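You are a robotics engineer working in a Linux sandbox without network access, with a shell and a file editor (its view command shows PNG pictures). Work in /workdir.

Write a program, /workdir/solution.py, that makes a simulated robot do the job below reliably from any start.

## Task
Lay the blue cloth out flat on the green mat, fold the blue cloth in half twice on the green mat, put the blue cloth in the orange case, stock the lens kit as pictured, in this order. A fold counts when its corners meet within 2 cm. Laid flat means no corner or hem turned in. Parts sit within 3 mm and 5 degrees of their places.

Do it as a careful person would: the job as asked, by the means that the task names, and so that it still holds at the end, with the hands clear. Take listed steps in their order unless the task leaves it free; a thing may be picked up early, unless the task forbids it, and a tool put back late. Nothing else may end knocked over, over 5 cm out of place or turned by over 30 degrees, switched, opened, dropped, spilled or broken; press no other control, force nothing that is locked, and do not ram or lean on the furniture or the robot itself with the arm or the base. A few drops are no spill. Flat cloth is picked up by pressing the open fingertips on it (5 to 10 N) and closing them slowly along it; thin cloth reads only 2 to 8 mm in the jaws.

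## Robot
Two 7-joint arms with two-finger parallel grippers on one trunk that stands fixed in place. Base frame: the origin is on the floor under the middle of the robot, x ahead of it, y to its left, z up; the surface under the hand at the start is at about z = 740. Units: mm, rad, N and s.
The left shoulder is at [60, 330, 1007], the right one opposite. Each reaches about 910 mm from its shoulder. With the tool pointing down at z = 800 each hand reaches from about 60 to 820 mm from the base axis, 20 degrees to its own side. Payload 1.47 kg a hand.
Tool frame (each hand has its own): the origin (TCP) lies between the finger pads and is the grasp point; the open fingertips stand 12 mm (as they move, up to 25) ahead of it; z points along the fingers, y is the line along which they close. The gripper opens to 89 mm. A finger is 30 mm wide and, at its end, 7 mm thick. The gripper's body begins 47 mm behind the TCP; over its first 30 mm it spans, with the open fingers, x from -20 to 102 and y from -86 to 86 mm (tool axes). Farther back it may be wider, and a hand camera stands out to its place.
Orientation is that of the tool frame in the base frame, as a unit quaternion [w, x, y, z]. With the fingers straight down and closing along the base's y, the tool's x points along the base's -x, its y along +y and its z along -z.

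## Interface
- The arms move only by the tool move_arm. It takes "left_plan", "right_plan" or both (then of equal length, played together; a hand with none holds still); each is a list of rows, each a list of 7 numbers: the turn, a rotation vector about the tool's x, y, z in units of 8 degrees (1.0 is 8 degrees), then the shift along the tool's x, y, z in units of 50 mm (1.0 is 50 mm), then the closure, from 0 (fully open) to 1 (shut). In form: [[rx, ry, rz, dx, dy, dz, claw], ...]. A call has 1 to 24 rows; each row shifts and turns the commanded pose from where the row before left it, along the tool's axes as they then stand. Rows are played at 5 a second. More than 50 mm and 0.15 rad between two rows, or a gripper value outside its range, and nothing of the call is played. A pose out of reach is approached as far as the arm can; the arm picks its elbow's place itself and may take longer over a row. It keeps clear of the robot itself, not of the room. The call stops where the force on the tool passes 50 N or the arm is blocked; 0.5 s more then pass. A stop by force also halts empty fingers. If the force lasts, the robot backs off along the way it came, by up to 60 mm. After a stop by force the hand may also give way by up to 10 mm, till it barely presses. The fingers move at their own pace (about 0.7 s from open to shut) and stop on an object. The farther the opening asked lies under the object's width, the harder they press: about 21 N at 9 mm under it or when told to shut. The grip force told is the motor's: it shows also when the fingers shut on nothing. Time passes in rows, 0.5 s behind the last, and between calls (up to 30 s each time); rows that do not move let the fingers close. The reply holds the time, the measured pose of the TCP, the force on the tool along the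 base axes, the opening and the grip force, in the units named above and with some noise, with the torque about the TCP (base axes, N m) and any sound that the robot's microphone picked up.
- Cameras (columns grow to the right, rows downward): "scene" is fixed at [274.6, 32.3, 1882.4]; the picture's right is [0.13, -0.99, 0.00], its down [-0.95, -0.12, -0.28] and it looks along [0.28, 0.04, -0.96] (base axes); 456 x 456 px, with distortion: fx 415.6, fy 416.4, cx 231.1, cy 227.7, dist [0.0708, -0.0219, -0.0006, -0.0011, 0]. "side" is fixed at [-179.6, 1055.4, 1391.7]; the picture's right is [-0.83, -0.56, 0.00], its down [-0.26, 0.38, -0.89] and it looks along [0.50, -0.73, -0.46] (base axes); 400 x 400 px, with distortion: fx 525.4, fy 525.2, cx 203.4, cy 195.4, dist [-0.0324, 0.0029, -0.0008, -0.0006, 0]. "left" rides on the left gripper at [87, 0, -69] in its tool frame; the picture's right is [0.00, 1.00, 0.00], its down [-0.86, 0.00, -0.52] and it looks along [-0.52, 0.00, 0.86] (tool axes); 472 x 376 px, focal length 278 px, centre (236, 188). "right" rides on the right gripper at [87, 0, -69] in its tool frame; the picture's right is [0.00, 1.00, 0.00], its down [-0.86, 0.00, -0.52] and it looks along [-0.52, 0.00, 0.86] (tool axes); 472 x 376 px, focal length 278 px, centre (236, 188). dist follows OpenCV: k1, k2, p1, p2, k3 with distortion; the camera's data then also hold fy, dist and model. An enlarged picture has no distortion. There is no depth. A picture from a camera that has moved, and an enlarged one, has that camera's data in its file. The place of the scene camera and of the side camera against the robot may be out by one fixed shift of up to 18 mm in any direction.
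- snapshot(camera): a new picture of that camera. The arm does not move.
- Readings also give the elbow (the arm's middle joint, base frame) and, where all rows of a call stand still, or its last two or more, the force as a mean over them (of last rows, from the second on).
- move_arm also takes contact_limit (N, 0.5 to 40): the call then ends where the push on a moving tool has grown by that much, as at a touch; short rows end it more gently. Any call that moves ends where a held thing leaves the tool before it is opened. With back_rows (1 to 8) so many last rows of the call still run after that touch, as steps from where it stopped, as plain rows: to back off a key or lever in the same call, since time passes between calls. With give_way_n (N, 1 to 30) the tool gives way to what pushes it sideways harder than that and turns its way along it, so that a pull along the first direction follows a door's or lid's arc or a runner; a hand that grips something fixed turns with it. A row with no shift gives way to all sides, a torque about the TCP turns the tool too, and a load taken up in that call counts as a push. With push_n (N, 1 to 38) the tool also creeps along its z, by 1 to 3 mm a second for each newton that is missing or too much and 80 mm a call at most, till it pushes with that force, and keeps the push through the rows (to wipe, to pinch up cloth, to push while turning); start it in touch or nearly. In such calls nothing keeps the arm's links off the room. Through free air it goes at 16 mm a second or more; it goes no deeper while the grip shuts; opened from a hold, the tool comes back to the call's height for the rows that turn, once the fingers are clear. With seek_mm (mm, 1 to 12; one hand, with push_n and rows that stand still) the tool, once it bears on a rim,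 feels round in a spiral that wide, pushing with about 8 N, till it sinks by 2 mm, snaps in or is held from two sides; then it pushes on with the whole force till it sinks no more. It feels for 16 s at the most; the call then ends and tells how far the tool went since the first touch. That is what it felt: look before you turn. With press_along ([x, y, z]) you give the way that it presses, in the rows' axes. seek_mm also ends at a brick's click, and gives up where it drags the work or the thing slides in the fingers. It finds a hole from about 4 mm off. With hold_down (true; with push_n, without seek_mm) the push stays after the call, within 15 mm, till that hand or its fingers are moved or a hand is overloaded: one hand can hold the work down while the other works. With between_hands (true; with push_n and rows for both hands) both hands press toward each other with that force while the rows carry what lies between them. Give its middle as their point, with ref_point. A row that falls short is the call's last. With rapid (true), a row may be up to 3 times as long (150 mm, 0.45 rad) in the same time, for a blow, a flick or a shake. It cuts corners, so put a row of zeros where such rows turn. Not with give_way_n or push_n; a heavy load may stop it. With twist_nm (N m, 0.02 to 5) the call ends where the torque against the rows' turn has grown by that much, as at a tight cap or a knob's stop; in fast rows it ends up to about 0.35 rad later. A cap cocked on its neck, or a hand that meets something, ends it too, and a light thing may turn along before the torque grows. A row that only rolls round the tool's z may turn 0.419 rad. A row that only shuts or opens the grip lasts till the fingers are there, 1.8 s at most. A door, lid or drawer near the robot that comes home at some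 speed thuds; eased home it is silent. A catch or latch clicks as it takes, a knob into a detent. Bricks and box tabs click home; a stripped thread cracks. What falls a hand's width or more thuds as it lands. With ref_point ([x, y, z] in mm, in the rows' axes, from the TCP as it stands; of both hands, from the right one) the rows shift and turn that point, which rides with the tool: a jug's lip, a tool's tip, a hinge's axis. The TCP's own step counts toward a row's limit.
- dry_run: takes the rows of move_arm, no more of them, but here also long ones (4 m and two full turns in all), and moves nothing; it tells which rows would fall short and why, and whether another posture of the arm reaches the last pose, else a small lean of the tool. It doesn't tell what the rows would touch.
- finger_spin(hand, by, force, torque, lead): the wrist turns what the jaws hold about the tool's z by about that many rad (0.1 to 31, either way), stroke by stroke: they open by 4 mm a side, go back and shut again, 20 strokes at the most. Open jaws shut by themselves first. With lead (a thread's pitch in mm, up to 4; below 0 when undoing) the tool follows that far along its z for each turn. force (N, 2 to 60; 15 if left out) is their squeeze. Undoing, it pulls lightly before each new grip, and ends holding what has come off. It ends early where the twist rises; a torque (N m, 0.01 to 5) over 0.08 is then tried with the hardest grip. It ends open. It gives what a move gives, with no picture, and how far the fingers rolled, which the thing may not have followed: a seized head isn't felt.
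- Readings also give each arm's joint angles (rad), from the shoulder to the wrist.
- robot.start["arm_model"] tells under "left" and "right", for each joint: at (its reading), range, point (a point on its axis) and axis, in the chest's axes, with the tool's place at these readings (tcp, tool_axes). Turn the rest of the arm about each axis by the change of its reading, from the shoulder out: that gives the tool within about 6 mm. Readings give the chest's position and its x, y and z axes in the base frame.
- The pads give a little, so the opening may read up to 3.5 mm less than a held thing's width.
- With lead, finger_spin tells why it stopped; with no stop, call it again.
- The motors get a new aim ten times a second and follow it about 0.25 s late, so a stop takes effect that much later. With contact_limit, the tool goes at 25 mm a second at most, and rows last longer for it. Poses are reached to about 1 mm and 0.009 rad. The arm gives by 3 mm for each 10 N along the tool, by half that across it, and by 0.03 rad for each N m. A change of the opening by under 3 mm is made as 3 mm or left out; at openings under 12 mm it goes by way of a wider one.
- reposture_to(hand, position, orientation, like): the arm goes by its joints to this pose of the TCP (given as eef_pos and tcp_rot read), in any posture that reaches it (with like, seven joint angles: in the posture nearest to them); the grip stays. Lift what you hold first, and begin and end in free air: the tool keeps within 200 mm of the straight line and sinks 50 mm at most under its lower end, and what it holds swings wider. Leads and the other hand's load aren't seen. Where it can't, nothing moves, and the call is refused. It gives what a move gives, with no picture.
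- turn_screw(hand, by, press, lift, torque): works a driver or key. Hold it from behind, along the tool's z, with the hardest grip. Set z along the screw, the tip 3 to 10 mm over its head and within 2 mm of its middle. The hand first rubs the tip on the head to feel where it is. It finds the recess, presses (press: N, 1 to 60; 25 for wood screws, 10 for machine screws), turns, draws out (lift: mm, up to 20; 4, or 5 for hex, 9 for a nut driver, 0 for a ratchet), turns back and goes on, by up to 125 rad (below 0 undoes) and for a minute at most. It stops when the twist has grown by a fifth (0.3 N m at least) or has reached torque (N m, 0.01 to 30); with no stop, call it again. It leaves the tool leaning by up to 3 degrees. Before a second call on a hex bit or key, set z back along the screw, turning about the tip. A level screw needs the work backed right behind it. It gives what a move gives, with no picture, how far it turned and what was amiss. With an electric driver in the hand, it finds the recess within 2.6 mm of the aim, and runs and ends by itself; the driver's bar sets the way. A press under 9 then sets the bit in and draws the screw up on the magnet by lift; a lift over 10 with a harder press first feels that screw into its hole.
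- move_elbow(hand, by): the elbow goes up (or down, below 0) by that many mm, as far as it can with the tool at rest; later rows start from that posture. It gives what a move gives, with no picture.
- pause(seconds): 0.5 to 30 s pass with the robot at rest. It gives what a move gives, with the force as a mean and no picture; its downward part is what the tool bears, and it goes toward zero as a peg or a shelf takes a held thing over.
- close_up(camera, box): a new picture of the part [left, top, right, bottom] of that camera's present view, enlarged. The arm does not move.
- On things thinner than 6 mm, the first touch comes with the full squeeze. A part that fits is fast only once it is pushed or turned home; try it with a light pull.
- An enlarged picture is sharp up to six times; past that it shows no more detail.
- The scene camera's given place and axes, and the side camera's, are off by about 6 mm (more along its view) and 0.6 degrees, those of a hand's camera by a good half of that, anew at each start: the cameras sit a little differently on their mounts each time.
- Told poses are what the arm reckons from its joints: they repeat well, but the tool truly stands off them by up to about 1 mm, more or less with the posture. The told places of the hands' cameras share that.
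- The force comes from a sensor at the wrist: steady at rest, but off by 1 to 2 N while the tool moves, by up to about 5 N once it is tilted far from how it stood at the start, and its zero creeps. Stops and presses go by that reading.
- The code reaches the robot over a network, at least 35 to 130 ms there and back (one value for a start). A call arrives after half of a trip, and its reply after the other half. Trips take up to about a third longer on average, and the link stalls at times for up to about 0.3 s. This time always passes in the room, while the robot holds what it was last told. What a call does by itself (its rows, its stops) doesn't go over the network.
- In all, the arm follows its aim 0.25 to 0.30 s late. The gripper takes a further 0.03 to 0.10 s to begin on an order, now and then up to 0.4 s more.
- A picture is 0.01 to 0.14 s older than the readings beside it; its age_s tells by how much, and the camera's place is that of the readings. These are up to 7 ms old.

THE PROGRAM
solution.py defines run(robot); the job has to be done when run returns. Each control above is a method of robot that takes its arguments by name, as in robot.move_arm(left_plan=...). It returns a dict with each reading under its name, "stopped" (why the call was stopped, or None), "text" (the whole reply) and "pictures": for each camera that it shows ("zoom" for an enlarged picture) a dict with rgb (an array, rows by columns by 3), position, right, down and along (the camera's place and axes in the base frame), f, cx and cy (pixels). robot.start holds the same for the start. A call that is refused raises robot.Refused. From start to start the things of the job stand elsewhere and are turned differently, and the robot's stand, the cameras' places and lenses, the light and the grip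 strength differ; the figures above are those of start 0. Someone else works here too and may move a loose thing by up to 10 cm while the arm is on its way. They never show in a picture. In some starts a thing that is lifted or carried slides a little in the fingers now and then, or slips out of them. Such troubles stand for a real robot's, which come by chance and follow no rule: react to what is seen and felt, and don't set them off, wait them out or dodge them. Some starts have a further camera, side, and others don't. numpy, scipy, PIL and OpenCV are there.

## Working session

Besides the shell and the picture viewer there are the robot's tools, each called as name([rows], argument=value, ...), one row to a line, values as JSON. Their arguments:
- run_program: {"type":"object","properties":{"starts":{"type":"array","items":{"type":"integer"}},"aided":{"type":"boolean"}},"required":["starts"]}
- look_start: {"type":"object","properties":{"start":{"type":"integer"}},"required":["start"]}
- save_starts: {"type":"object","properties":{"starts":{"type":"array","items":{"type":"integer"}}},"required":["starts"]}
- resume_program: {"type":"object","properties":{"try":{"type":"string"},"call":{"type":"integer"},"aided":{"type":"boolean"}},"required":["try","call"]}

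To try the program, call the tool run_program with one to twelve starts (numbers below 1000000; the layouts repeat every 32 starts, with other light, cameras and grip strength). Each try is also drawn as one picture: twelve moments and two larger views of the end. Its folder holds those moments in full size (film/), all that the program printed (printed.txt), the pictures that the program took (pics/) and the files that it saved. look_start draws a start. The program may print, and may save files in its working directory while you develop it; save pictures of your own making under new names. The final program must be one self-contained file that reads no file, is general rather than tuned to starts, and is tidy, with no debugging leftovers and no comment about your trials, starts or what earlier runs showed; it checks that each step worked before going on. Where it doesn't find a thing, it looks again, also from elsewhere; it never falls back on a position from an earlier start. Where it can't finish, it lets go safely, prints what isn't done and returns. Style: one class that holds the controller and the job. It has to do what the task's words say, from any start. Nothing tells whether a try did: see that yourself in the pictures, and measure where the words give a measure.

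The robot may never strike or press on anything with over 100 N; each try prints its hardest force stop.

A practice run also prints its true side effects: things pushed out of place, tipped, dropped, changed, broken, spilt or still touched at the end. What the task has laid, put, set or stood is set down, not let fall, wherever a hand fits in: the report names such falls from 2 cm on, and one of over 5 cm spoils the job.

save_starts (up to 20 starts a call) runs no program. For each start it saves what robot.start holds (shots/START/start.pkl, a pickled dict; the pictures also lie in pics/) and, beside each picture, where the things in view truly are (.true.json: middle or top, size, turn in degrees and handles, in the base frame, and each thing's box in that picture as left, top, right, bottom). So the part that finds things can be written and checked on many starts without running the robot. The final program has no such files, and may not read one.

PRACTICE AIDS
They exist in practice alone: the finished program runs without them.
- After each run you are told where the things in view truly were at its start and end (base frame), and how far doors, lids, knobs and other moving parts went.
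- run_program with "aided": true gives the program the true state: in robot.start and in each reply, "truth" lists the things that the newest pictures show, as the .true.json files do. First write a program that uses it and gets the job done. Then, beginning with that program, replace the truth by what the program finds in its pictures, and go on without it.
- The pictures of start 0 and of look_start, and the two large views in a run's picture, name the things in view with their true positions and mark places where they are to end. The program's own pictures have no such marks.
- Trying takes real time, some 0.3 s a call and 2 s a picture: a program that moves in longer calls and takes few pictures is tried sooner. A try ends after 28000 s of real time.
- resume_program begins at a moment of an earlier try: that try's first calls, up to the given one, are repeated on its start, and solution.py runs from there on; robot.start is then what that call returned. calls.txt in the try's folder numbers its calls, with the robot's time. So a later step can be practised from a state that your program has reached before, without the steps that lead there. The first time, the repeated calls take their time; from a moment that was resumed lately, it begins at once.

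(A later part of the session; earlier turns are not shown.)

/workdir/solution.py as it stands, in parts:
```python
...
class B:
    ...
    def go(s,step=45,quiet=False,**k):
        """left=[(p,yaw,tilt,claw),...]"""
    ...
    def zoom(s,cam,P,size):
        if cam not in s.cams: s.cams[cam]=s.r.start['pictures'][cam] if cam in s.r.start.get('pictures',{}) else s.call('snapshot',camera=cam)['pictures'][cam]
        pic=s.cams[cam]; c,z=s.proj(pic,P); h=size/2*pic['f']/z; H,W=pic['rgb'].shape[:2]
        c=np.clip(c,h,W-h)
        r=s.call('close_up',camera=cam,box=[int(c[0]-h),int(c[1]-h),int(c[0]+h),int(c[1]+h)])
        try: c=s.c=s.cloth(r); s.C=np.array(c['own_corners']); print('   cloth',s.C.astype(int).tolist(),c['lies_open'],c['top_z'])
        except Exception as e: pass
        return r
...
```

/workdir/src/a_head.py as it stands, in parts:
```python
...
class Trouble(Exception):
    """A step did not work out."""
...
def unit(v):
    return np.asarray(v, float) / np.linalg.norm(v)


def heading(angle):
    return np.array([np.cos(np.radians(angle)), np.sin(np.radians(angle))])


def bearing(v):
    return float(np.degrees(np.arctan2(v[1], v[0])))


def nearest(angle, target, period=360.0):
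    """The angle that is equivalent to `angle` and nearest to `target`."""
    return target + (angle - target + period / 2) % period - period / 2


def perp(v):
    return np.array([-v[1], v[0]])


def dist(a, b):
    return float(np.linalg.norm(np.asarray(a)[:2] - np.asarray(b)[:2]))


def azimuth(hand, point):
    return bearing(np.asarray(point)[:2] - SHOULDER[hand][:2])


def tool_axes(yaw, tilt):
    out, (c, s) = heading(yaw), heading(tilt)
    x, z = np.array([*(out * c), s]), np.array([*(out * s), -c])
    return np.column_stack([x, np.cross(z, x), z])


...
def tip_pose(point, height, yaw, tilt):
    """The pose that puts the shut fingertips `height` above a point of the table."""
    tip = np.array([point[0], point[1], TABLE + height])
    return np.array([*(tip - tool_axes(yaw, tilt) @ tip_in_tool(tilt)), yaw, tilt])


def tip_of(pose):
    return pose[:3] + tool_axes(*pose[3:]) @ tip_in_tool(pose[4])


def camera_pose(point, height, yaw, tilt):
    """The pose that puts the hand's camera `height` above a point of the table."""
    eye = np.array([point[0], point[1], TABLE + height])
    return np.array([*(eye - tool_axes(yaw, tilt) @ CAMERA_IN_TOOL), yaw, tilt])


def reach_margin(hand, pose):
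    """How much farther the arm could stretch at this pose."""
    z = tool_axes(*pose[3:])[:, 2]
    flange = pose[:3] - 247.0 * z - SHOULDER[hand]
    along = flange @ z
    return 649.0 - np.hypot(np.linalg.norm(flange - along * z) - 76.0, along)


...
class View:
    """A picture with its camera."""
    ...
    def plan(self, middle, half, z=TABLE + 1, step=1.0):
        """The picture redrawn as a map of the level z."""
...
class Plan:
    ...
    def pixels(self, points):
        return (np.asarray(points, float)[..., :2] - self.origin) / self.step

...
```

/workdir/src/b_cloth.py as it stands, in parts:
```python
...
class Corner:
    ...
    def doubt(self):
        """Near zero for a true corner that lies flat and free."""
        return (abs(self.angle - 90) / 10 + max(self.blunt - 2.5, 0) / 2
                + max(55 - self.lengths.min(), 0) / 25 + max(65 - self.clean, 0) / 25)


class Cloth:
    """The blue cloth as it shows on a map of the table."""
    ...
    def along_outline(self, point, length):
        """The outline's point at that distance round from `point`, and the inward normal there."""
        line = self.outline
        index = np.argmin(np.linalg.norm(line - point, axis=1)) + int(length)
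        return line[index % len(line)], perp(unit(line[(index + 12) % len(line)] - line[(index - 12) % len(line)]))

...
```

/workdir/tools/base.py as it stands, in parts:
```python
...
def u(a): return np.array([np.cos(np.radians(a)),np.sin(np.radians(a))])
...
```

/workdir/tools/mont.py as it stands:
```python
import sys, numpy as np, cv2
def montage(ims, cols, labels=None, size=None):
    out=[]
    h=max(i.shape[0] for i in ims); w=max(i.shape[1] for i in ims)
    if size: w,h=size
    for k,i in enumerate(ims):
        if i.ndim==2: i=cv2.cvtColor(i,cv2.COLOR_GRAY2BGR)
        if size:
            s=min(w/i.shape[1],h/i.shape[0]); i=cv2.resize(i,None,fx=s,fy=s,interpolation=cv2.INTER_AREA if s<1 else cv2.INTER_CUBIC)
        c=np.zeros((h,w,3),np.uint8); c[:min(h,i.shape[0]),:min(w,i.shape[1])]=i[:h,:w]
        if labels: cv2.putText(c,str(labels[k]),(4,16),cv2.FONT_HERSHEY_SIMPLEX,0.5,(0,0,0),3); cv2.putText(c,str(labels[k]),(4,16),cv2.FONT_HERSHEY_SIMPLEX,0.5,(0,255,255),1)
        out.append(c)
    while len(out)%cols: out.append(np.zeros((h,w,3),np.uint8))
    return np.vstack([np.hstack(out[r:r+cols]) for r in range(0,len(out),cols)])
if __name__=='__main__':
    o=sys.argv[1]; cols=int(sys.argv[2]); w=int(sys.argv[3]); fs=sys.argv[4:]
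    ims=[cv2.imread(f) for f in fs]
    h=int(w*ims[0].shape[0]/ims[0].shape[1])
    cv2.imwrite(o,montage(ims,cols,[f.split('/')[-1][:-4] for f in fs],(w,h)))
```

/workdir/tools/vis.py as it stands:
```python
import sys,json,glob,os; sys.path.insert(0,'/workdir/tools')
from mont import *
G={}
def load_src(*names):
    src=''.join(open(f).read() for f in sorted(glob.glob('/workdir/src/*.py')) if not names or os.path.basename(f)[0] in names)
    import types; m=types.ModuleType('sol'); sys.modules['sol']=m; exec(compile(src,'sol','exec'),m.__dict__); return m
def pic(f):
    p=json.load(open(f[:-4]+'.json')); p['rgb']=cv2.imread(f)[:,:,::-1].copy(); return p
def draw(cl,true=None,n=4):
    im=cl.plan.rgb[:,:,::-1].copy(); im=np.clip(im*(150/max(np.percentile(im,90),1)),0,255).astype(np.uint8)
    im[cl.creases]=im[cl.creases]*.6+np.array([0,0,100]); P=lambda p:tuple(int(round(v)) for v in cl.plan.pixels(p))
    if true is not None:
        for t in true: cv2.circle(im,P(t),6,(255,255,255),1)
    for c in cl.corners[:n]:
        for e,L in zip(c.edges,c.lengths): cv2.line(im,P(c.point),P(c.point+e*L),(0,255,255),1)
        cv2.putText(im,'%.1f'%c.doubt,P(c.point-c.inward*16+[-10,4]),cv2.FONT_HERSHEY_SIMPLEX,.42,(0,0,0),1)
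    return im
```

View /workdir/view/a.png

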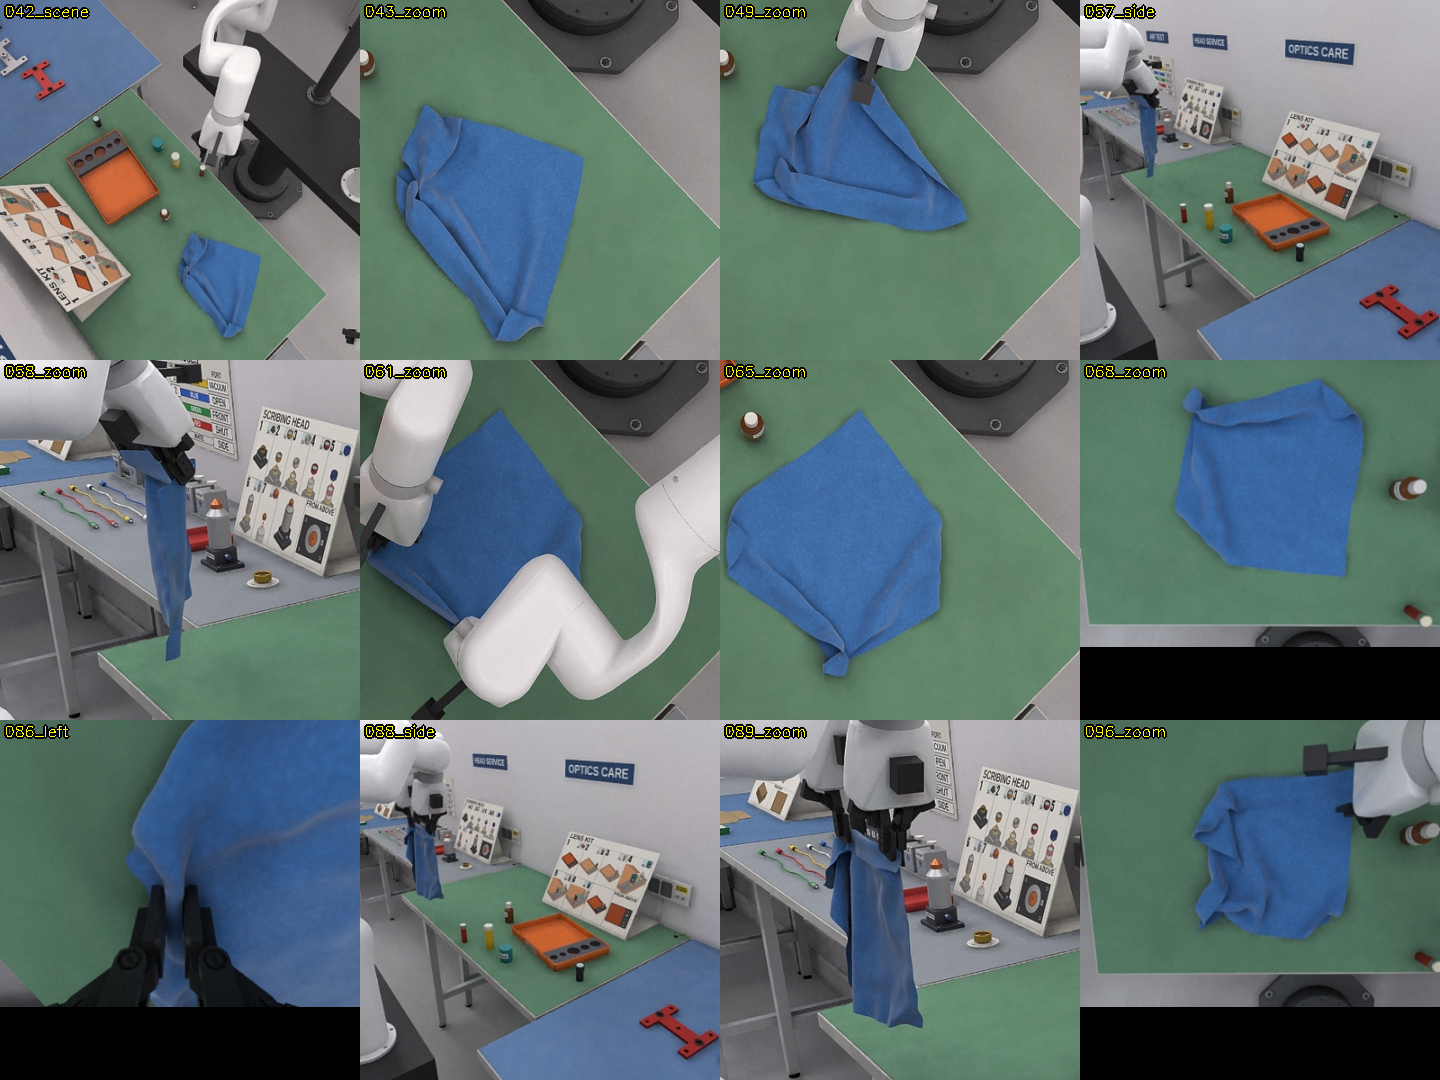

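```bash
cd /workdir && cat > tools/layouts.py <<'E'
import json,glob,numpy as np,cv2,sys
sys.path.insert(0,'/workdir/tools')
from mont import montage
def things(s):
    T={}
    for f in sorted(glob.glob(f'/workdir/shots/{s}/pics/*.true.json')):
        d=json.load(open(f))
        for x in (d if isinstance(d,list) else d['things']): T.setdefault(x['name'],x)
    return T
def rect(c,size,yaw):
    a=np.radians(yaw); u=np.array([np.cos(a),np.sin(a)]); v=np.array([-u[1],u[0]])
    return np.array([np.array(c[:2])+i*u*size[0]/2+j*v*size[1]/2 for i,j in((1,1),(1,-1),(-1,-1),(-1,1))])
if __name__=='__main__':
    ims=[]
    for s in range(32):
        T=things(s); k=.24; im=np.full((210,360,3),255,np.uint8)
        P=lambda p:np.round(np.stack([180-np.asarray(p)[...,1]*k,210-(np.asarray(p)[...,0]-250)*k],-1)).astype(np.int32)
        m=T['green mat']; cv2.fillPoly(im,[P(rect(m['top'],m['size'],m['yaw']))],(170,220,170))
        for n,col in(('lens kit case',(0,120,255)),('leaflet',(150,150,150))):
            if n in T: c=T[n]; cv2.fillPoly(im,[P(rect(c['centre'],c['size'],c['yaw']))],col)
        if 'orange case' in T: c=T['orange case']; cv2.polylines(im,[P(rect(c['top'],c['size'],c['yaw']))],True,(0,0,150))
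        if 'blue cloth' in T: cv2.fillPoly(im,[P(np.array(T['blue cloth']['corners']))],(255,120,0))
        for n in('lens fluid bottle','swab tube','tissue pot','pen torch','pocket microscope'):
            if n in T: cv2.circle(im,tuple(int(v) for v in P(T[n]['centre'])),int(T[n]['size'][0]*k/2+1),(0,0,0),-1)
        for y,col in((330,(200,0,200)),(-330,(0,0,255))): cv2.circle(im,tuple(int(v) for v in P([60,y])),int(790*k),col,1)
        ims.append(im)
    cv2.imwrite('/workdir/view/a.png',montage(ims,5,list(range(32))))
E
python3 tools/layouts.py
```

```text
(no output)
```

View /workdir/view/a.png

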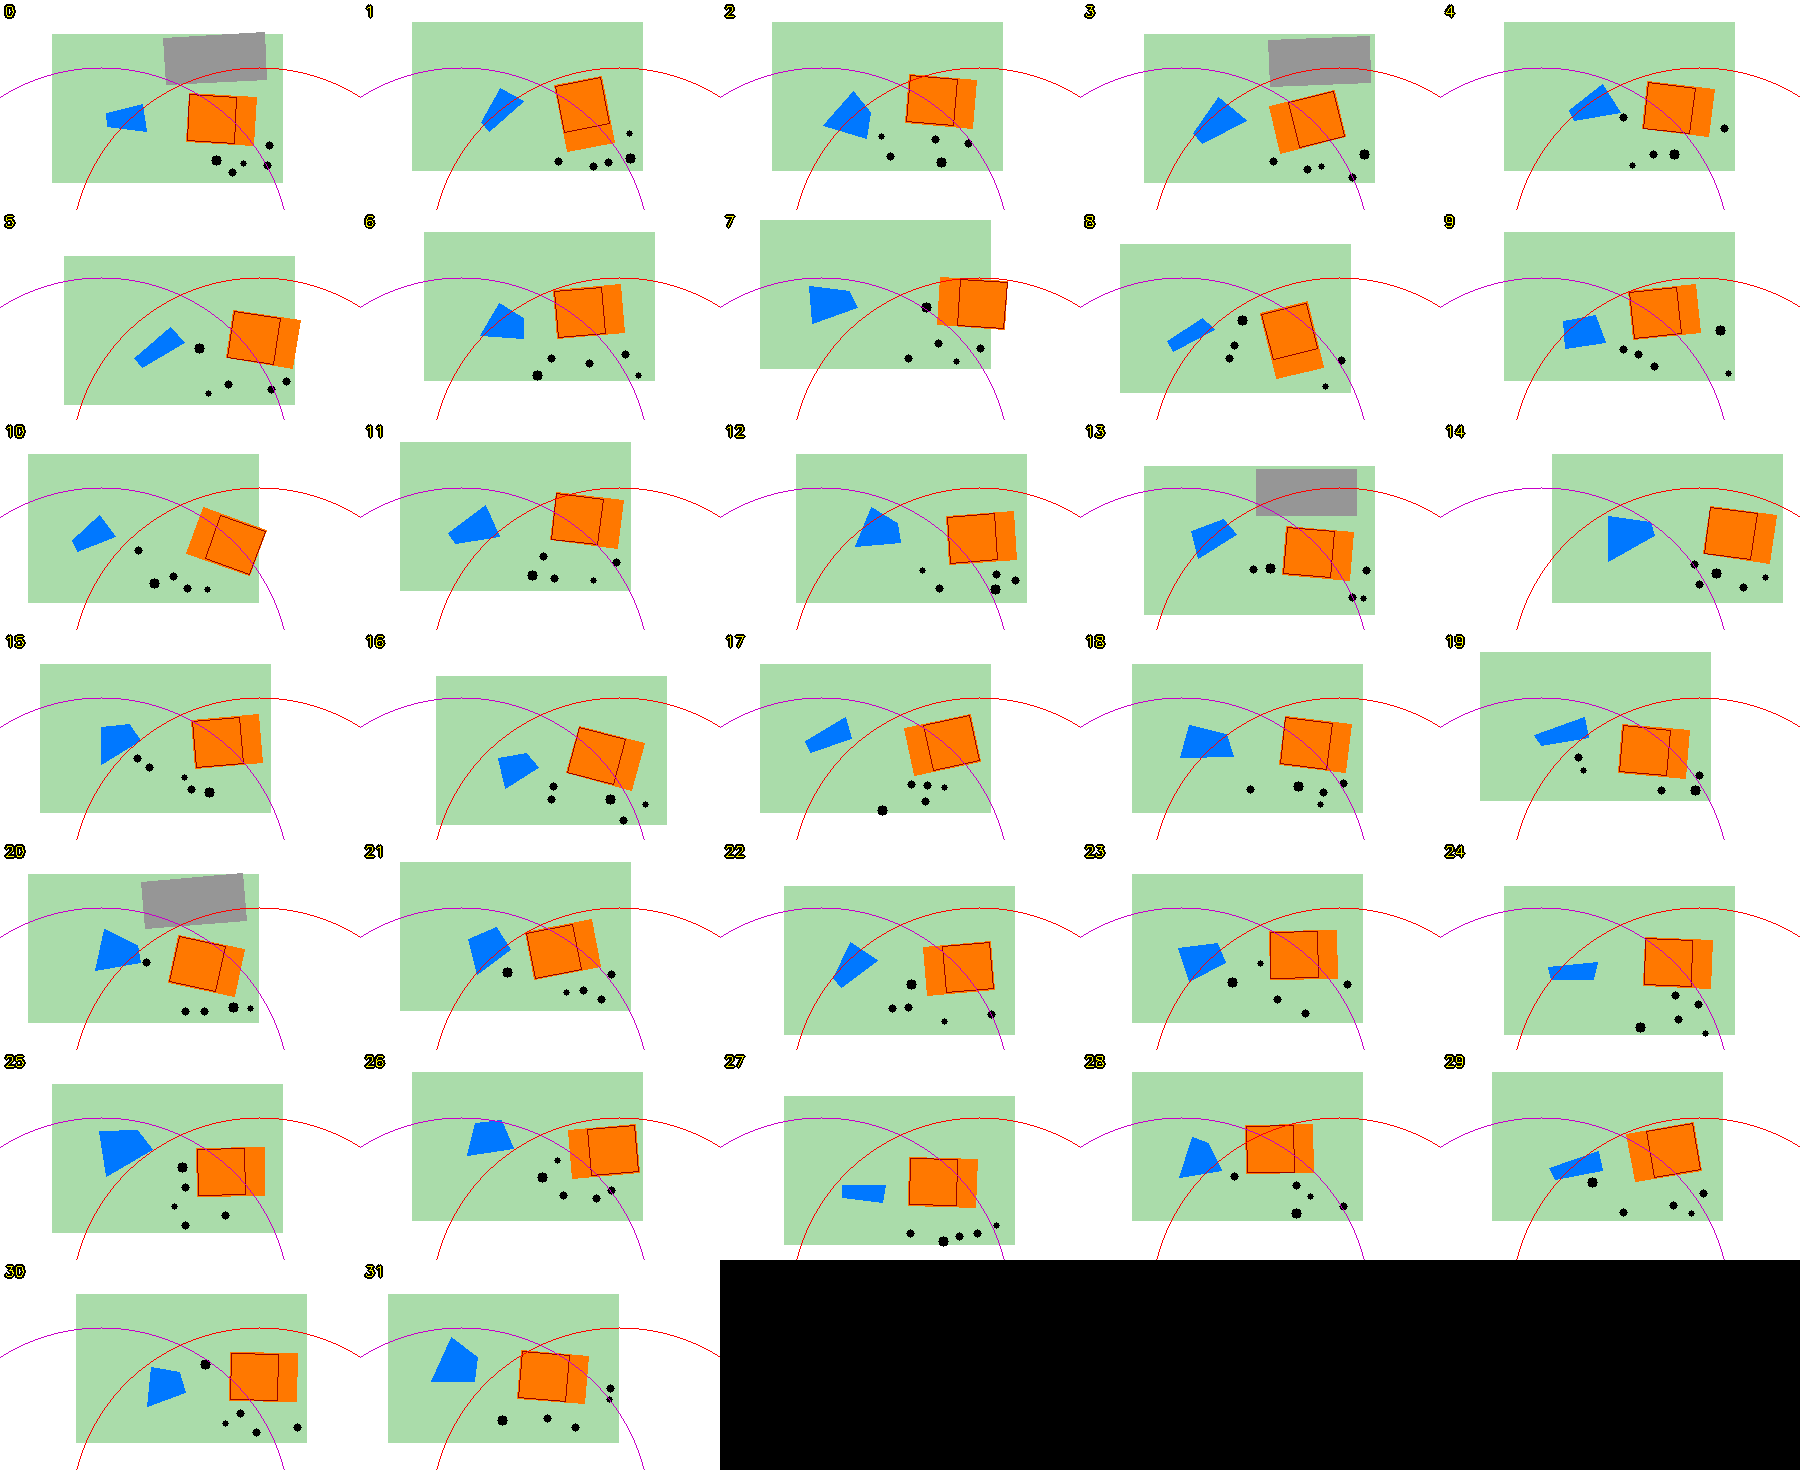

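```bash
cd /workdir && python3 - <<'E'
import pickle,numpy as np
from scipy.spatial.transform import Rotation as R
for s in (0,1,2,3,7,13,33):
    st=pickle.load(open(f'shots/{s}/start.pkl','rb'))
    for h in('left','right'):
        p=st['pictures'][h]; q=st[h+'_tcp_rot']; M=R.from_quat([*q[1:],q[0]]).as_matrix()
        print(s,h,np.round(M.T@(np.array(p['position'])-st[h+'_eef_pos']),1),np.round(M.T@p['along'],3),p['f'],p['cx'],p['cy'],p['rgb'].shape,p.get('dist'), st['chest position'])
print(st.keys())
E
cat runs/011_start4/pics/096_zoom.json
```

```text
0 left [ 86.2   1.1 -70.3] [-0.518 -0.002  0.856] 278.5 236.0 188.0 (376, 472, 3) None [-0.1, -0.1, 1007.2]
0 right [ 86.7  -0.2 -69.1] [-0.516 -0.001  0.856] 278.5 236.0 188.0 (376, 472, 3) None [-0.1, -0.1, 1007.2]
1 left [ 87.1  -0.9 -69.6] [-0.519 -0.002  0.855] 278.5 236.0 188.0 (376, 472, 3) None [0.0, -0.1, 1007.0]
1 right [ 86.4   0.1 -69.3] [-0.517 -0.001  0.856] 278.5 236.0 188.0 (376, 472, 3) None [0.0, -0.1, 1007.0]
2 left [ 86.1  -0.8 -70. ] [-0.517  0.     0.856] 278.5 236.0 188.0 (376, 472, 3) None [0.1, 0.2, 1006.9]
2 right [ 86.8   0.2 -69.4] [-0.518  0.001  0.856] 278.5 236.0 188.0 (376, 472, 3) None [0.1, 0.2, 1006.9]
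3 left [ 88.    0.1 -70.6] [-0.518  0.001  0.856] 278.5 236.0 188.0 (376, 472, 3) None [0.1, -0.1, 1006.9]
3 right [ 86.6  -0.3 -69.2] [-0.517  0.001  0.856] 278.5 236.0 188.0 (376, 472, 3) None [0.1, -0.1, 1006.9]
7 left [ 86.8  -0.7 -69.9] [-0.519  0.001  0.855] 278.5 236.0 188.0 (376, 472, 3) None [-0.1, 0.0, 1007.0]
7 right [ 86.8   0.2 -69. ] [-0.518 -0.     0.855] 278.5 236.0 188.0 (376, 472, 3) None [-0.1, 0.0, 1007.0]
13 left [ 86.   -0.7 -70.1] [-0.517  0.001  0.856] 278.5 236.0 188.0 (376, 472, 3) None [0.2, -0.2, 1007.1]
13 right [ 86.7   0.  -68.9] [-0.517  0.002  0.856] 278.5 236.0 188.0 (376, 472, 3) None [0.2, -0.2, 1007.1]
33 left [ 86.4  -1.3 -70.2] [-0.518  0.001  0.855] 278.5 236.0 188.0 (376, 472, 3) None [-0.1, 0.0, 1006.9]
33 right [ 86.4  -0.1 -69.2] [-0.518  0.001  0.855] 278.5 236.0 188.0 (376, 472, 3) None [-0.1, 0.0, 1006.9]
dict_keys(['stopped', 'text', 'time', 'left_eef_pos', 'left_tcp_rot', 'left_contact_force', 'left_torque', 'left_width', 'left_grasp_force', 'left_joint angles', 'left_elbow', 'right_eef_pos', 'right_tcp_rot', 'right_contact_force', 'right_torque', 'right_width', 'right_grasp_force', 'right_joint angles', 'right_elbow', 'chest position', 'chest axes', 'pictures', 'arm_model'])
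{"position": [580.4, 218.5, 1301.9], "right": [-0.0028, -1.0, 0.0005], "down": [-0.9774, 0.0028, 0.2114], "along": [-0.2114, 0.0001, -0.9774], "f": 453.3, "cx": 236.0, "cy": 297.9, "age_s": 0.093}
```

```bash
cd /workdir && cat > src/e_job.py <<'E'


# ---------------------------------------------------------------------------------- the job

@dataclass
class Frame:
    """A place on the table with a direction."""
    centre: np.ndarray
    angle: float

    @property
    def ahead(self):
        return heading(self.angle)

    @property
    def left(self):
        return heading(self.angle + 90)

    def at(self, ahead, left):
        return self.centre + ahead * self.ahead + left * self.left

    def local(self, points):
        return (np.asarray(points, float)[..., :2] - self.centre) @ np.column_stack([self.ahead, self.left])

    def corners(self, ahead, left):
        return np.array([self.at(i * ahead, j * left) for i, j in ((-1, -1), (1, -1), (1, 1), (-1, 1))])


class Job:
    """Controls the two arms and does the job with them."""

    PARKED = {"left": np.array([400.0, 480.0, 1060.0, 20.0, 0.0]), "right": np.array([380.0, -330.0, 1060.0, 20.0, 0.0])}
    EASY_POSTURE = [0.0, -0.3, 0.0, 2.0, 0.0, 1.4, 0.0]
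    PINCH_SPAN = 50.0
    HEM = 9.0

    def __init__(self, robot):
        self.robot = robot
        self.state = robot.start
        self.opening = {hand: FULL_OPENING for hand in HANDS}
        self.mat = self.case = self.leaflet = self.work = None
        self.parts = {}

    # ------------------------------------------------------------------------------ moving

    def act(self, control, **arguments):
        reply = getattr(self.robot, control)(**arguments)
        if "left_eef_pos" in reply:
            self.state = reply
        return reply

    def axes(self, hand):
        return Rotation.from_quat(np.roll(self.state[hand + "_tcp_rot"], -1)).as_matrix()

    def pose(self, hand):
        position, axes = np.array(self.state[hand + "_eef_pos"], float), self.axes(hand)
        yaw = nearest(bearing(axes[:, 1]) + 90, azimuth(hand, position))
        return np.array([*position, yaw, np.degrees(np.arcsin(axes[2, 0]))])

    def width(self, hand):
        return self.state[hand + "_width"]

    def row(self, hand, turn=(0, 0, 0), shift=(0, 0, 0)):
        closure = np.clip(1 - self.opening[hand] / FULL_OPENING, 0, 1)
        return [*map(float, np.divide(turn, np.radians(8))), *map(float, np.divide(shift, 50)), float(closure)]

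    def play(self, rows, **options):
        """Play the hands' rows together; tell why they were stopped, if they were."""
        for first in range(0, len(next(iter(rows.values()))), 24):
            plans = {hand + "_plan": rows[hand][first:first + 24] for hand in rows}
            stopped = self.act("move_arm", **plans, **options)["stopped"]
            if stopped:
                return stopped
        return None

    def travel(self, ways, step, **options):
        """Take the hands along straight lines through their lists of poses."""
        here = {hand: self.pose(hand) for hand in ways}
        last = {hand: (here[hand][:3], self.axes(hand)) for hand in ways}
        rows = {hand: [] for hand in ways}
        for goals in zip(*ways.values()):
            legs = {hand: goal - here[hand] for hand, goal in zip(ways, goals)}
            count = int(max(max(np.linalg.norm(leg[:3]) / step, np.linalg.norm(leg[3:]) / 7.5) for leg in legs.values())) + 1
            for hand, leg in legs.items():
                for pose in here[hand] + np.outer(np.arange(1, count + 1) / count, leg):
                    (position, axes), new_axes = last[hand], tool_axes(*pose[3:])
                    turn = Rotation.from_matrix(axes.T @ new_axes).as_rotvec()
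                    rows[hand].append(self.row(hand, turn, axes.T @ (pose[:3] - position)))
                    last[hand] = pose[:3], new_axes
                here[hand] = here[hand] + leg
        return self.play(rows, **options)

    def move(self, step=45.0, within=15.0, **ways):
        """Move through free air, and make sure that the hands arrive."""
        ways = {hand: np.atleast_2d(way) for hand, way in ways.items()}
        stopped = self.travel(ways, step)
        if stopped:
            raise Trouble(stopped)
        for hand, way in ways.items():
            if np.linalg.norm(self.pose(hand)[:3] - way[-1, :3]) > within:
                raise Trouble(f"the {hand} hand did not get to {way[-1, :3].round()}")

    def feel(self, hand, pose, force, step=10.0):
        """Move toward a pose until something pushes back; tell whether something did."""
        return self.travel({hand: [pose]}, step, contact_limit=force) is not None

    def raised(self, hand, height):
        """The hand's pose with its fingertips at least that high above the table."""
        pose = self.pose(hand)
        pose[2] += max(TABLE + height - tip_of(pose)[2], 0)
        return pose

    def way_to(self, hand, pose, height=130.0):
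        """Up, across and down to a pose."""
        above = pose.copy()
        above[2] += max(TABLE + height - tip_of(pose)[2], 0)
        return [self.raised(hand, height), above, pose]

    def set_jaws(self, **openings):
        self.opening.update(openings)
        self.play({hand: [self.row(hand)] for hand in openings})

    def park(self, *hands):
        self.move(**{hand: self.way_to(hand, self.PARKED[hand], 200) for hand in hands})

    def take_easy_posture(self):
        """Bring both arms into a posture that leaves every joint room to move."""
        for hand in HANDS:
            pose = self.PARKED[hand]
            orientation = np.roll(Rotation.from_matrix(tool_axes(*pose[3:])).as_quat(), 1)
            self.act("reposture_to", hand=hand, position=pose[:3].tolist(), orientation=orientation.tolist(),
                     like=self.EASY_POSTURE)

    @staticmethod
    def lean_for(hand, yaw, *points, height=0.0):
        """The least tilt with which the hand reaches all these points, and the reach left over."""
        margins = {tilt: min(reach_margin(hand, tip_pose(point, height, yaw, tilt)) for point in points)
                   for tilt in (0, 10, 15, 20, 25, 30, 35, -10, -15, -20)}
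        tilt = next((tilt for tilt in margins if margins[tilt] >= 25), max(margins, key=margins.get))
        return tilt, margins[tilt]

    # ------------------------------------------------------------------------------ looking

    def picture(self, hand, box=None):
        if box is None:
            return View(self.act("snapshot", camera=hand)["pictures"][hand])
        return View(self.act("close_up", camera=hand, box=[int(v) for v in box])["pictures"]["zoom"])

    def look_down(self, hand, point, height, yaw):
        """A picture of the table round a point, from above it or from as near as the arm gets."""
        self.opening[hand] = FULL_OPENING
        back = unit(SHOULDER[hand][:2] - point)
        for retreat in range(0, 400, 20):
            pose = camera_pose(point + retreat * back, height, yaw, 19 + np.degrees(np.arctan2(retreat, height)))
            if reach_margin(hand, pose) > 25:
                break
        self.move(**{hand: self.way_to(hand, pose)})
        return self.picture(hand, [84, 0, 388, 242])
E
cat > src/f_cloth.py <<'E'

    # ------------------------------------------------------------------------------ holding cloth

    def look_at_cloth(self, point=None):
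        """The whole cloth, as the left hand's camera sees it from above."""
        point = self.work.centre if point is None else point
        for _ in range(3):
            cloth = Cloth(self.look_down("left", point, 580, self.work.angle).plan(point, 330))
            if not cloth.cut_off:
                break
            point = cloth.box().mean(0)
        return cloth

    def holds_cloth(self, hand):
        return 0.7 < self.width(hand) < 30 and self.opening[hand] == 0

    def check_hold(self, *hands):
        for hand in hands:
            if not self.holds_cloth(hand):
                raise Trouble(f"the {hand} hand does not hold the cloth")

    def pinch(self, span=PINCH_SPAN, clear=20.0, drift=(0.0, 0.0), **poses):
        """Press the open fingertips on the cloth at these poses and gather it between them.

        The hands shift by `drift` while they shut, so that one finger can stay where it stands.
        """
        for hand in poses:
            self.opening[hand] = span
        self.move(**{hand: self.way_to(hand, pose + [0, 0, clear, 0, 0]) for hand, pose in poses.items()})
        for hand, pose in poses.items():
            if not self.feel(hand, pose - [0, 0, 14, 0, 0], 3):
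                raise Trouble("the fingers did not meet the table")
        rows, steps = {hand: [self.row(hand)] * 2 for hand in poses}, 9
        for hand in poses:
            for opening in np.linspace(span, 0, steps + 1)[1:]:
                self.opening[hand] = opening
                rows[hand].append(self.row(hand, shift=self.axes(hand).T @ [*np.divide(drift, steps), 0]))
            rows[hand].append(self.row(hand))
        self.play(rows, push_n=7)
        for _ in range(2):
            if max(map(self.width, poses)) > 12:
                self.play({hand: [self.row(hand)] * 3 for hand in poses}, push_n=7)
        self.move(step=15, **{hand: self.raised(hand, 25) for hand in poses})
        self.check_hold(*poses)

    def edge_pose(self, hand, corner, along, inward, *also):
        """The pose for a pinch at a corner that tucks the cloth along one of its edges."""
        point = corner + 18 * along + (self.HEM + self.PINCH_SPAN / 2) * inward
        yaw = nearest(bearing(along), self.work.angle + 90, 180)
        tilt, margin = self.lean_for(hand, yaw, point, *also)
        if margin < 8:
            raise Trouble(f"a corner is out of the {hand} hand's reach")
        return tip_pose(point, 0, yaw, tilt)

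    def stretch(self, length):
        """Draw the left hand away from the right one till the cloth between them is taut."""
        pose = self.pose("left")
        pose[:2] += length * unit(tip_of(pose)[:2] - tip_of(self.pose("right"))[:2])
        taut = self.feel("left", pose, 2.5)
        self.check_hold(*HANDS)
        return taut

    def lay_down(self, span, end=125.0):
        """Lift the cloth by both hands, stretch it, and lay it down trailing behind them."""
        work, yaw = self.work, self.work.angle + 90
        side = {"right": -CLOTH_SIDE / 2 + 18, "left": -CLOTH_SIDE / 2 + 18 + span - 35}
        tilt = {hand: self.lean_for(hand, yaw, work.at(end, side[hand] + 35 * (hand == "left")))[0] for hand in HANDS}

        def poses(hand, *stations):
            return [tip_pose(work.at(ahead, side[hand]), height, yaw, tilt[hand]) for ahead, height in stations]

        self.move(step=30, **{hand: poses(hand, (-60, 300), (end - 370, 300)) for hand in HANDS})
        self.check_hold(*HANDS)
        self.stretch(70)
        side["left"] = work.local(tip_of(self.pose("left")))[1] - 6
        self.move(step=25, **{hand: poses(hand, (end - 370, 280), (end - 225, 210), (end, 8)) for hand in HANDS})
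        self.check_hold(*HANDS)

    def let_go(self, *hands):
        """Open the fingers just above the table and lift them off the cloth."""
        self.set_jaws(**{hand: self.PINCH_SPAN + 15 for hand in hands})
        self.move(**{hand: self.raised(hand, 130) for hand in hands})

    # ------------------------------------------------------------------------------ laying flat

    def draw_out_corner(self, cloth):
        """Hang the cloth from the left hand and lay it out in a line, its lowest corner first."""
        work, yaw = self.work, self.work.angle + 90
        corner = cloth.corners[0].point if cloth.corners else cloth.outline[0]
        spots = [cloth.along_outline(corner, way * 75) for way in (1, -1)]
        point, inward = min(spots, key=lambda spot: dist(spot[0], SHOULDER["left"]))
        point = point + 30 * inward
        pinch_yaw = nearest(bearing(inward) + 90, azimuth("left", point) + 20, 180)
        self.pinch(span=60, clear=75, left=tip_pose(point, 0, pinch_yaw, self.lean_for("left", pinch_yaw, point)[0]))
        tip = work.at(-70, -150)
        self.move(step=35, left=[tip_pose(point, 200, pinch_yaw, 0), tip_pose(work.at(-70, 0), 440, yaw, 0),
                                 tip_pose(tip, 420, yaw, 0)])
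        self.check_hold("left")
        self.move(step=25, left=[tip_pose(tip + 10 * work.left, 370, yaw, 0), tip_pose(tip + 130 * work.left, 290, yaw, 0),
                                 tip_pose(tip + 390 * work.left, 40, yaw, 0)])
        self.check_hold("left")

    def take_drawn_corner(self):
        """Pinch the corner at the far end of the cloth that the left hand has laid out."""
        work, yaw = self.work, self.work.angle + 90
        held = tip_of(self.pose("left"))[:2]
        guess = held - 320 * work.left
        cloth = Cloth(self.look_down("right", guess, 300, yaw - 45).plan(guess, 220))
        tip = cloth.outline[np.argmax(np.linalg.norm(cloth.outline - held, axis=1))]
        near = cloth.outline[np.linalg.norm(cloth.outline - tip, axis=1) < 50]
        inward = unit(near.mean(0) - tip)
        point = tip + 28 * inward
        yaw = np.clip(nearest(bearing(inward), yaw), yaw - 25, yaw + 25)
        self.pinch(right=tip_pose(point, 0, yaw, self.lean_for("right", yaw, point)[0]))
        return dist(point, held)

    def take_next_corner(self):
        """While the right hand holds a corner, give the left one the corner next to it."""
        held = tip_of(self.pose("right"))[:2]
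        cloth = self.look_at_cloth(self.work.at(-40, 70))
        corners = [corner for corner in cloth.corners if 225 < dist(corner.point, held) < 310 and corner.doubt < 4]
        if not corners:
            raise Trouble("no second corner lies free")
        corner = corners[0]
        along, inward = sorted(corner.edges, key=lambda edge: -edge @ (held - corner.point))
        pose = self.edge_pose("left", corner.point, along, inward)
        self.pinch(left=pose)
        return dist(tip_of(pose), held)

    def near_corners(self, cloth):
        """The poses for both hands at two free corners of one edge, if there are such."""
        good = [corner for corner in cloth.corners if corner.doubt < 3]
        pairs = [(right, left) for right in good for left in good
                 if abs(dist(right.point, left.point) - CLOTH_SIDE + 8) < 22
                 and unit(left.point - right.point) @ self.work.left > 0.75
                 and (cloth.centre - right.point) @ perp(left.point - right.point) < 0]
        if not pairs:
            return None
        right, left = min(pairs, key=lambda pair: pair[0].doubt + pair[1].doubt)
        along = unit(left.point - right.point)
        return {"right": self.edge_pose("right", right.point, along, -perp(along)),
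                "left": self.edge_pose("left", left.point, -along, -perp(along))}

    def lay_flat(self, cloth):
        for _ in range(10):
            try:
                poses = self.near_corners(cloth)
                if poses:
                    self.pinch(**poses)
                    self.lay_down(dist(*map(tip_of, poses.values())))
                else:
                    self.draw_out_corner(cloth)
                    self.lay_down(self.take_drawn_corner(), end=100)
                    self.let_go("left")
                    self.lay_down(self.take_next_corner())
                self.let_go(*HANDS)
            except Trouble as trouble:
                print("Laying the cloth flat:", trouble)
                self.put_cloth_down()
            self.park("right")
            cloth = self.look_at_cloth()
            if cloth.is_flat():
                return cloth
        raise Trouble("the cloth does not lie flat")

    def put_cloth_down(self):
        """Lay whatever the hands hold of the cloth on the mat, and let go."""
        work = self.work
        holding = [hand for hand in HANDS if self.holds_cloth(hand)]
        empty = [hand for hand in HANDS if hand not in holding]
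        if empty:
            self.opening.update({hand: self.PINCH_SPAN for hand in empty})
            self.park(*empty)
        if holding:
            side = {"right": -100, "left": 100}
            if max(tip_of(self.pose(hand))[2] for hand in holding) > TABLE + 45:
                stations = [(-60, 400 if len(holding) == 1 else 300), (-40, 280), (70, 20)]
                self.move(step=30, **{hand: [tip_pose(work.at(ahead, side[hand]), height, work.angle + 90, 25 * (hand == "right"))
                                             for ahead, height in stations] for hand in holding})
            self.let_go(*holding)

    # ------------------------------------------------------------------------------ the work place

    def choose_work_place(self):
        """Where on the mat the flat cloth is to lie: clear of the case, and in reach of both hands."""
        def clearance(frame, outline):
            square = frame.corners(150, 150).astype(np.float32)
            edge = np.concatenate([np.linspace(a, b, 12) for a, b in zip(outline, np.roll(outline, 1, 0))])
            return min(-cv2.pointPolygonTest(square, tuple(map(float, point)), True) for point in edge)

        best = None
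        for angle in range(-40, 1, 5):
            half = 150 * (abs(np.cos(np.radians(angle))) + abs(np.sin(np.radians(angle))))
            for x in self.mat[:, 0].min() + half + np.array([25, 50, 75]):
                for y in np.arange(self.mat[:, 1].max() - half - 25, 50, -15):
                    frame = Frame(np.array([x, y]), angle)
                    room = min(clearance(frame, self.case.corners(140, 100)) - 45, clearance(frame, self.leaflet) - 70)
                    if room < 0:
                        break
                    reach = min(self.lean_for("right", angle + 90, frame.at(135, -132), frame.at(-120, -132))[1],
                                self.lean_for("left", angle + 90, frame.at(135, 132))[1])
                    lean = self.lean_for("right", angle + 90, frame.at(135, -132))[0]
                    score = min(reach, 25) - 0.25 * lean - 0.2 * abs(angle) + 0.08 * min(room, 60) + 0.05 * (x - half)
                    if best is None or score > best[0]:
                        best = score, frame
        if best is None:
            raise Trouble("there is no room for the cloth on the mat")
        return best[1]
E
cat >> src/b_cloth.py <<'E'

    def is_flat(self):
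        """Whether the cloth fills its whole square, out to the corners."""
        box = self.box()
        sides = np.linalg.norm(box - np.roll(box, 1, 0), axis=1)
        rim = np.concatenate([np.linspace(a, b, 30) for a, b in zip(box, np.roll(box, 1, 0))])
        gaps = np.linalg.norm(rim[:, None] - self.outline[None, ::2], axis=2).min(1)
        return not self.cut_off and sides.min() > CLOTH_SIDE - 10 and gaps.max() < 13
E
python3 - <<'E'
s=open('/workdir/src/b_cloth.py').read()
s=s.replace("return (abs(self.angle - 90) / 10 +","return (max(abs(self.angle - 92) - 4, 0) / 12 +")
open('/workdir/src/b_cloth.py','w').write(s)
E
cat > tools/dev.py <<'E'


# ---- development harness
import time as _time
np.set_printoptions(precision=1,suppress=True,linewidth=220)
def _rect(c,size,yaw): return Frame(np.array(c[:2],float),yaw).corners(size[0]/2,size[1]/2)
class Dev(Job):
    def __init__(s,robot):
        super().__init__(robot); s.f=open('log.txt','w'); s.T={}; s.n=0; s.shots=0; s.t0=_time.time(); s.upd(robot.start)
        if 'left_eef_pos' not in s.state: s.act('pause',seconds=.5)
        for h in HANDS:
            if s.width(h)<12: s.opening[h]=0
            elif s.width(h)<85: s.opening[h]=s.width(h)
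    def upd(s,r):
        for x in r.get('truth',[]) or []: s.T[x['name']]=x
    def log(s,*a): print(*a,file=s.f,flush=True)
    def act(s,control,**k):
        r=super().act(control,**k); s.n+=1; s.upd(r)
        import sys; fr=sys._getframe(1); names=[]
        while fr and len(names)<9:
            if fr.f_code.co_name not in('play','travel','act','run','<module>','<listcomp>','<dictcomp>') and 'self' in fr.f_locals and isinstance(fr.f_locals['self'],Job): names.append(fr.f_code.co_name)
            fr=fr.f_back
        if 'left_eef_pos' in r:
            hs=[h for h in HANDS if h+'_plan' in k or k.get('hand')==h]
            s.log(s.n,'t%.0f'%r['time'],'<'.join(names[:3]),*['%s%s F%s w%.1f'%(h[0].upper(),np.round(np.r_[tip_of(s.pose(h))-[0,0,740],s.pose(h)[3:]]).astype(int).tolist(),np.round(r[h+'_contact_force']).astype(int).tolist(),r[h+'_width']) for h in hs],(r['stopped'] or '')[:100])
        else:
            c=[x for x in r.get('truth',[]) or [] if x['name']=='blue cloth']
            s.log(s.n,control,*([np.array(c[0]['own_corners']).astype(int).tolist(),c[0]['lies_open'],c[0]['top_z']] if c else []))
        return r
    def save(s,name,im): s.shots+=1; cv2.imwrite('v%02d_%d_%s.jpg'%(s.shots,s.n,name),im)
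    def show(s,cl,name):
        im=cl.plan.rgb[:,:,::-1].copy(); im=np.clip(im*(150/max(np.percentile(im,90),1)),0,255).astype(np.uint8)
        P=lambda p:tuple(int(round(v)) for v in cl.plan.pixels(p))
        if 'blue cloth' in s.T:
            for t in s.T['blue cloth']['own_corners']: cv2.circle(im,P(t),6,(255,255,255),1)
        if s.work: cv2.polylines(im,[np.array([P(p) for p in s.work.corners(150,150)])],True,(90,90,90),1)
        for c in cl.corners[:4]:
            for e,L in zip(c.edges,c.lengths): cv2.line(im,P(c.point),P(c.point+e*min(L,40)),(0,255,255),1)
        H,W=im.shape[:2]; im=np.ascontiguousarray(im.transpose(1,0,2)[::-1,::-1])
        for c in cl.corners[:4]:
            x,y=P(c.point-c.inward*20); cv2.putText(im,'%.1f'%c.doubt,(H-y-14,W-x+5),cv2.FONT_HERSHEY_SIMPLEX,.6,(0,0,0),2)
        if 'blue cloth' in s.T: cv2.putText(im,'%.2f'%s.T['blue cloth']['lies_open'],(5,W-10),cv2.FONT_HERSHEY_SIMPLEX,1,(255,255,255),2)
        s.save(name,im)
    def true_layout(s,start=None):
        T=s.T; m=T['green mat']; s.mat=_rect(m['top'],m['size'],m['yaw']); c=T['lens kit case']; s.case=Frame(np.array(c['centre'][:2]),c['yaw'])
        l=T.get('leaflet',{'centre':[m['top'][0]+205,m['top'][1]-200],'size':[420,193],'yaw':-90}); s.leaflet=_rect(l['centre'],l['size'],l['yaw'])
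        s.work=s.choose_work_place(); s.log('work',s.work)
_dev=[]
_init=Cloth.__init__
def _traced(self,*a,**k):
    _init(self,*a,**k)
    if _dev:
        import sys; _dev[0].show(self,sys._getframe(1).f_code.co_name[:12])
Cloth.__init__=_traced
def dev(robot):
    j=Dev(robot); _dev.append(j); return j
E
cat > tools/mk.sh <<'E'
#!/bin/bash
cd /workdir; cat src/[a-y]_*.py tools/dev.py ${1:-exp.py} > solution.py; python3 -c "import ast;ast.parse(open('solution.py').read())"
E
cat > tools/v.sh <<'E'
#!/bin/bash
# v.sh cols width nper [regex] [run]: montage of dev pictures of the last run
cd /workdir; N=${5:-$(ls runs | tail -1 | cut -d_ -f1)}
python3 - "$N" "$@" <<'P'
import sys,glob,re; sys.path.insert(0,'tools')
from mont import *
N,cols,w,per=sys.argv[1],*map(int,sys.argv[2:5]); pat=sys.argv[5] if len(sys.argv)>5 else ''
ims=[];L=[]
for d in sorted(glob.glob(f'runs/{N}_*'),key=lambda d:int(re.findall(r'start(\d+)',d)[0])):
    fs=[f for f in sorted(glob.glob(d+'/v[0-9]*.jpg')) if re.search(pat,f)]
    if not fs and pat: continue
    if per>0: fs=fs[:per]
    if per<0: fs=fs[per:]
    for f in fs: ims.append(cv2.imread(f)); L.append(d.split('_')[-1][5:]+':'+f.split('/')[-1][4:-4])
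    for k in range(abs(per)-len(fs)): ims.append(np.zeros((9,9,3),np.uint8)); L.append('')
cv2.imwrite('view/a.png',montage(ims,cols,L,(w,w)))
P
E
chmod +x tools/*.sh
cat > exp.py <<'E'
def run(robot):
    j=dev(robot); j.take_easy_posture()
    j.act('snapshot',camera='scene'); j.true_layout()
    cloth=j.look_at_cloth(np.array(j.T['blue cloth']['centre'][:2]))
    for i in range(2):
        try:
            poses=j.near_corners(cloth)
            if poses:
                j.pinch(**poses); j.lay_down(dist(*map(tip_of,poses.values())))
            else:
                j.draw_out_corner(cloth); j.lay_down(j.take_drawn_corner(),end=100); j.let_go('left'); j.lay_down(j.take_next_corner())
            j.let_go(*HANDS)
        except Trouble as t:
            print(j.n,t); j.put_cloth_down()
        j.park('right'); cloth=j.look_at_cloth(); print(j.n,j.state['time'],j.T['blue cloth']['lies_open'],cloth.is_flat())
        if cloth.is_flat(): break
E
tools/mk.sh; cat > tools/t_work.py <<'E'
import sys,time; sys.path.insert(0,'/workdir/tools')
from vis import *; from layouts import things,rect
S=load_src()
class R: start={}
for s in range(32):
    T=things(s); j=S.Job(R); m=T['green mat']; j.mat=rect(m['top'],m['size'],m['yaw']); c=T['lens kit case']; j.case=S.Frame(np.array(c['centre'][:2]),c['yaw'])
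    l=T.get('leaflet',{'centre':[m['top'][0]+205,m['top'][1]-200],'size':[420,193],'yaw':-90}); j.leaflet=rect(l['centre'],l['size'],l['yaw'])
    t=time.time(); w=j.choose_work_place(); a=w.angle+90
    near=[n for n in('lens fluid bottle','swab tube','tissue pot','pen torch','pocket microscope') if n in T and w.local(T[n]['centre'])[1]>-260]
    print(s,w.centre.round(),w.angle,np.round(j.lean_for('right',a,w.at(135,-132),w.at(-120,-132))),np.round(j.lean_for('left',a,w.at(135,132))),len(near),'%.1fs'%(time.time()-t))
E
python3 tools/t_work.py
```

```text
0 [553. 182.] -5 [10. 27.] [ 0. 86.] 0 0.6s
1 [603. 152.] -5 [25. 26.] [ 0. 34.] 1 0.7s
2 [603. 197.] -5 [35. 25.] [ 0. 36.] 2 0.6s
3 [540. 190.] 0 [15. 27.] [  0. 110.] 1 0.6s
4 [603. 117.] -5 [20. 29.] [ 0. 30.] 2 0.7s
5 [490. 205.] 0 [ 0. 31.] [  0. 160.] 0 0.8s
6 [603. 177.] -5 [30. 25.] [ 0. 36.] 2 0.6s
7 [640.  65.] 0 [35. -1.] [-20.   8.] 3 0.8s
8 [540. 215.] 0 [20. 25.] [  0. 110.] 3 0.7s
9 [624. 276.] -15 [35. 24.] [35. 26.] 0 0.6s
10 [540. 190.] 0 [15. 27.] [  0. 110.] 4 0.8s
11 [603. 172.] -5 [30. 27.] [ 0. 35.] 3 0.8s
12 [540. 125.] 0 [ 0. 30.] [  0. 106.] 1 0.8s
13 [490. 205.] 0 [ 0. 31.] [  0. 160.] 2 0.6s
14 [565.  80.] 0 [ 0. 27.] [ 0. 74.] 0 0.2s
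15 [540. 170.] 0 [10. 26.] [  0. 109.] 4 0.8s
16 [490. 215.] 0 [ 0. 25.] [  0. 160.] 0 0.6s
17 [540. 185.] 0 [15. 29.] [  0. 110.] 2 0.7s
18 [540. 135.] 0 [ 0. 26.] [  0. 107.] 1 0.8s
19 [651. 334.] -40 [20. 26.] [35. 27.] 2 0.9s
20 [599. 401.] -35 [25. 26.] [15. 30.] 1 0.5s
21 [651. 334.] -40 [20. 26.] [35. 27.] 1 0.5s
22 [490. 205.] 0 [ 0. 31.] [  0. 160.] 3 0.7s
23 [540. 165.] 0 [10. 28.] [  0. 109.] 3 0.6s
24 [490. 205.] 0 [ 0. 31.] [  0. 160.] 0 0.7s
25 [540. 135.] 0 [ 0. 26.] [  0. 107.] 4 0.8s
26 [590.  90.] 0 [20. 28.] [ 0. 51.] 3 0.8s
27 [490. 205.] 0 [ 0. 31.] [  0. 160.] 1 0.5s
28 [632. 303.] -20 [35. 28.] [35. 23.] 1 0.3s
29 [603. 197.] -5 [35. 25.] [ 0. 36.] 2 0.6s
30 [540. 125.] 0 [ 0. 30.] [  0. 106.] 1 0.8s
31 [599. 401.] -35 [25. 26.] [15. 30.] 0 0.6s
```

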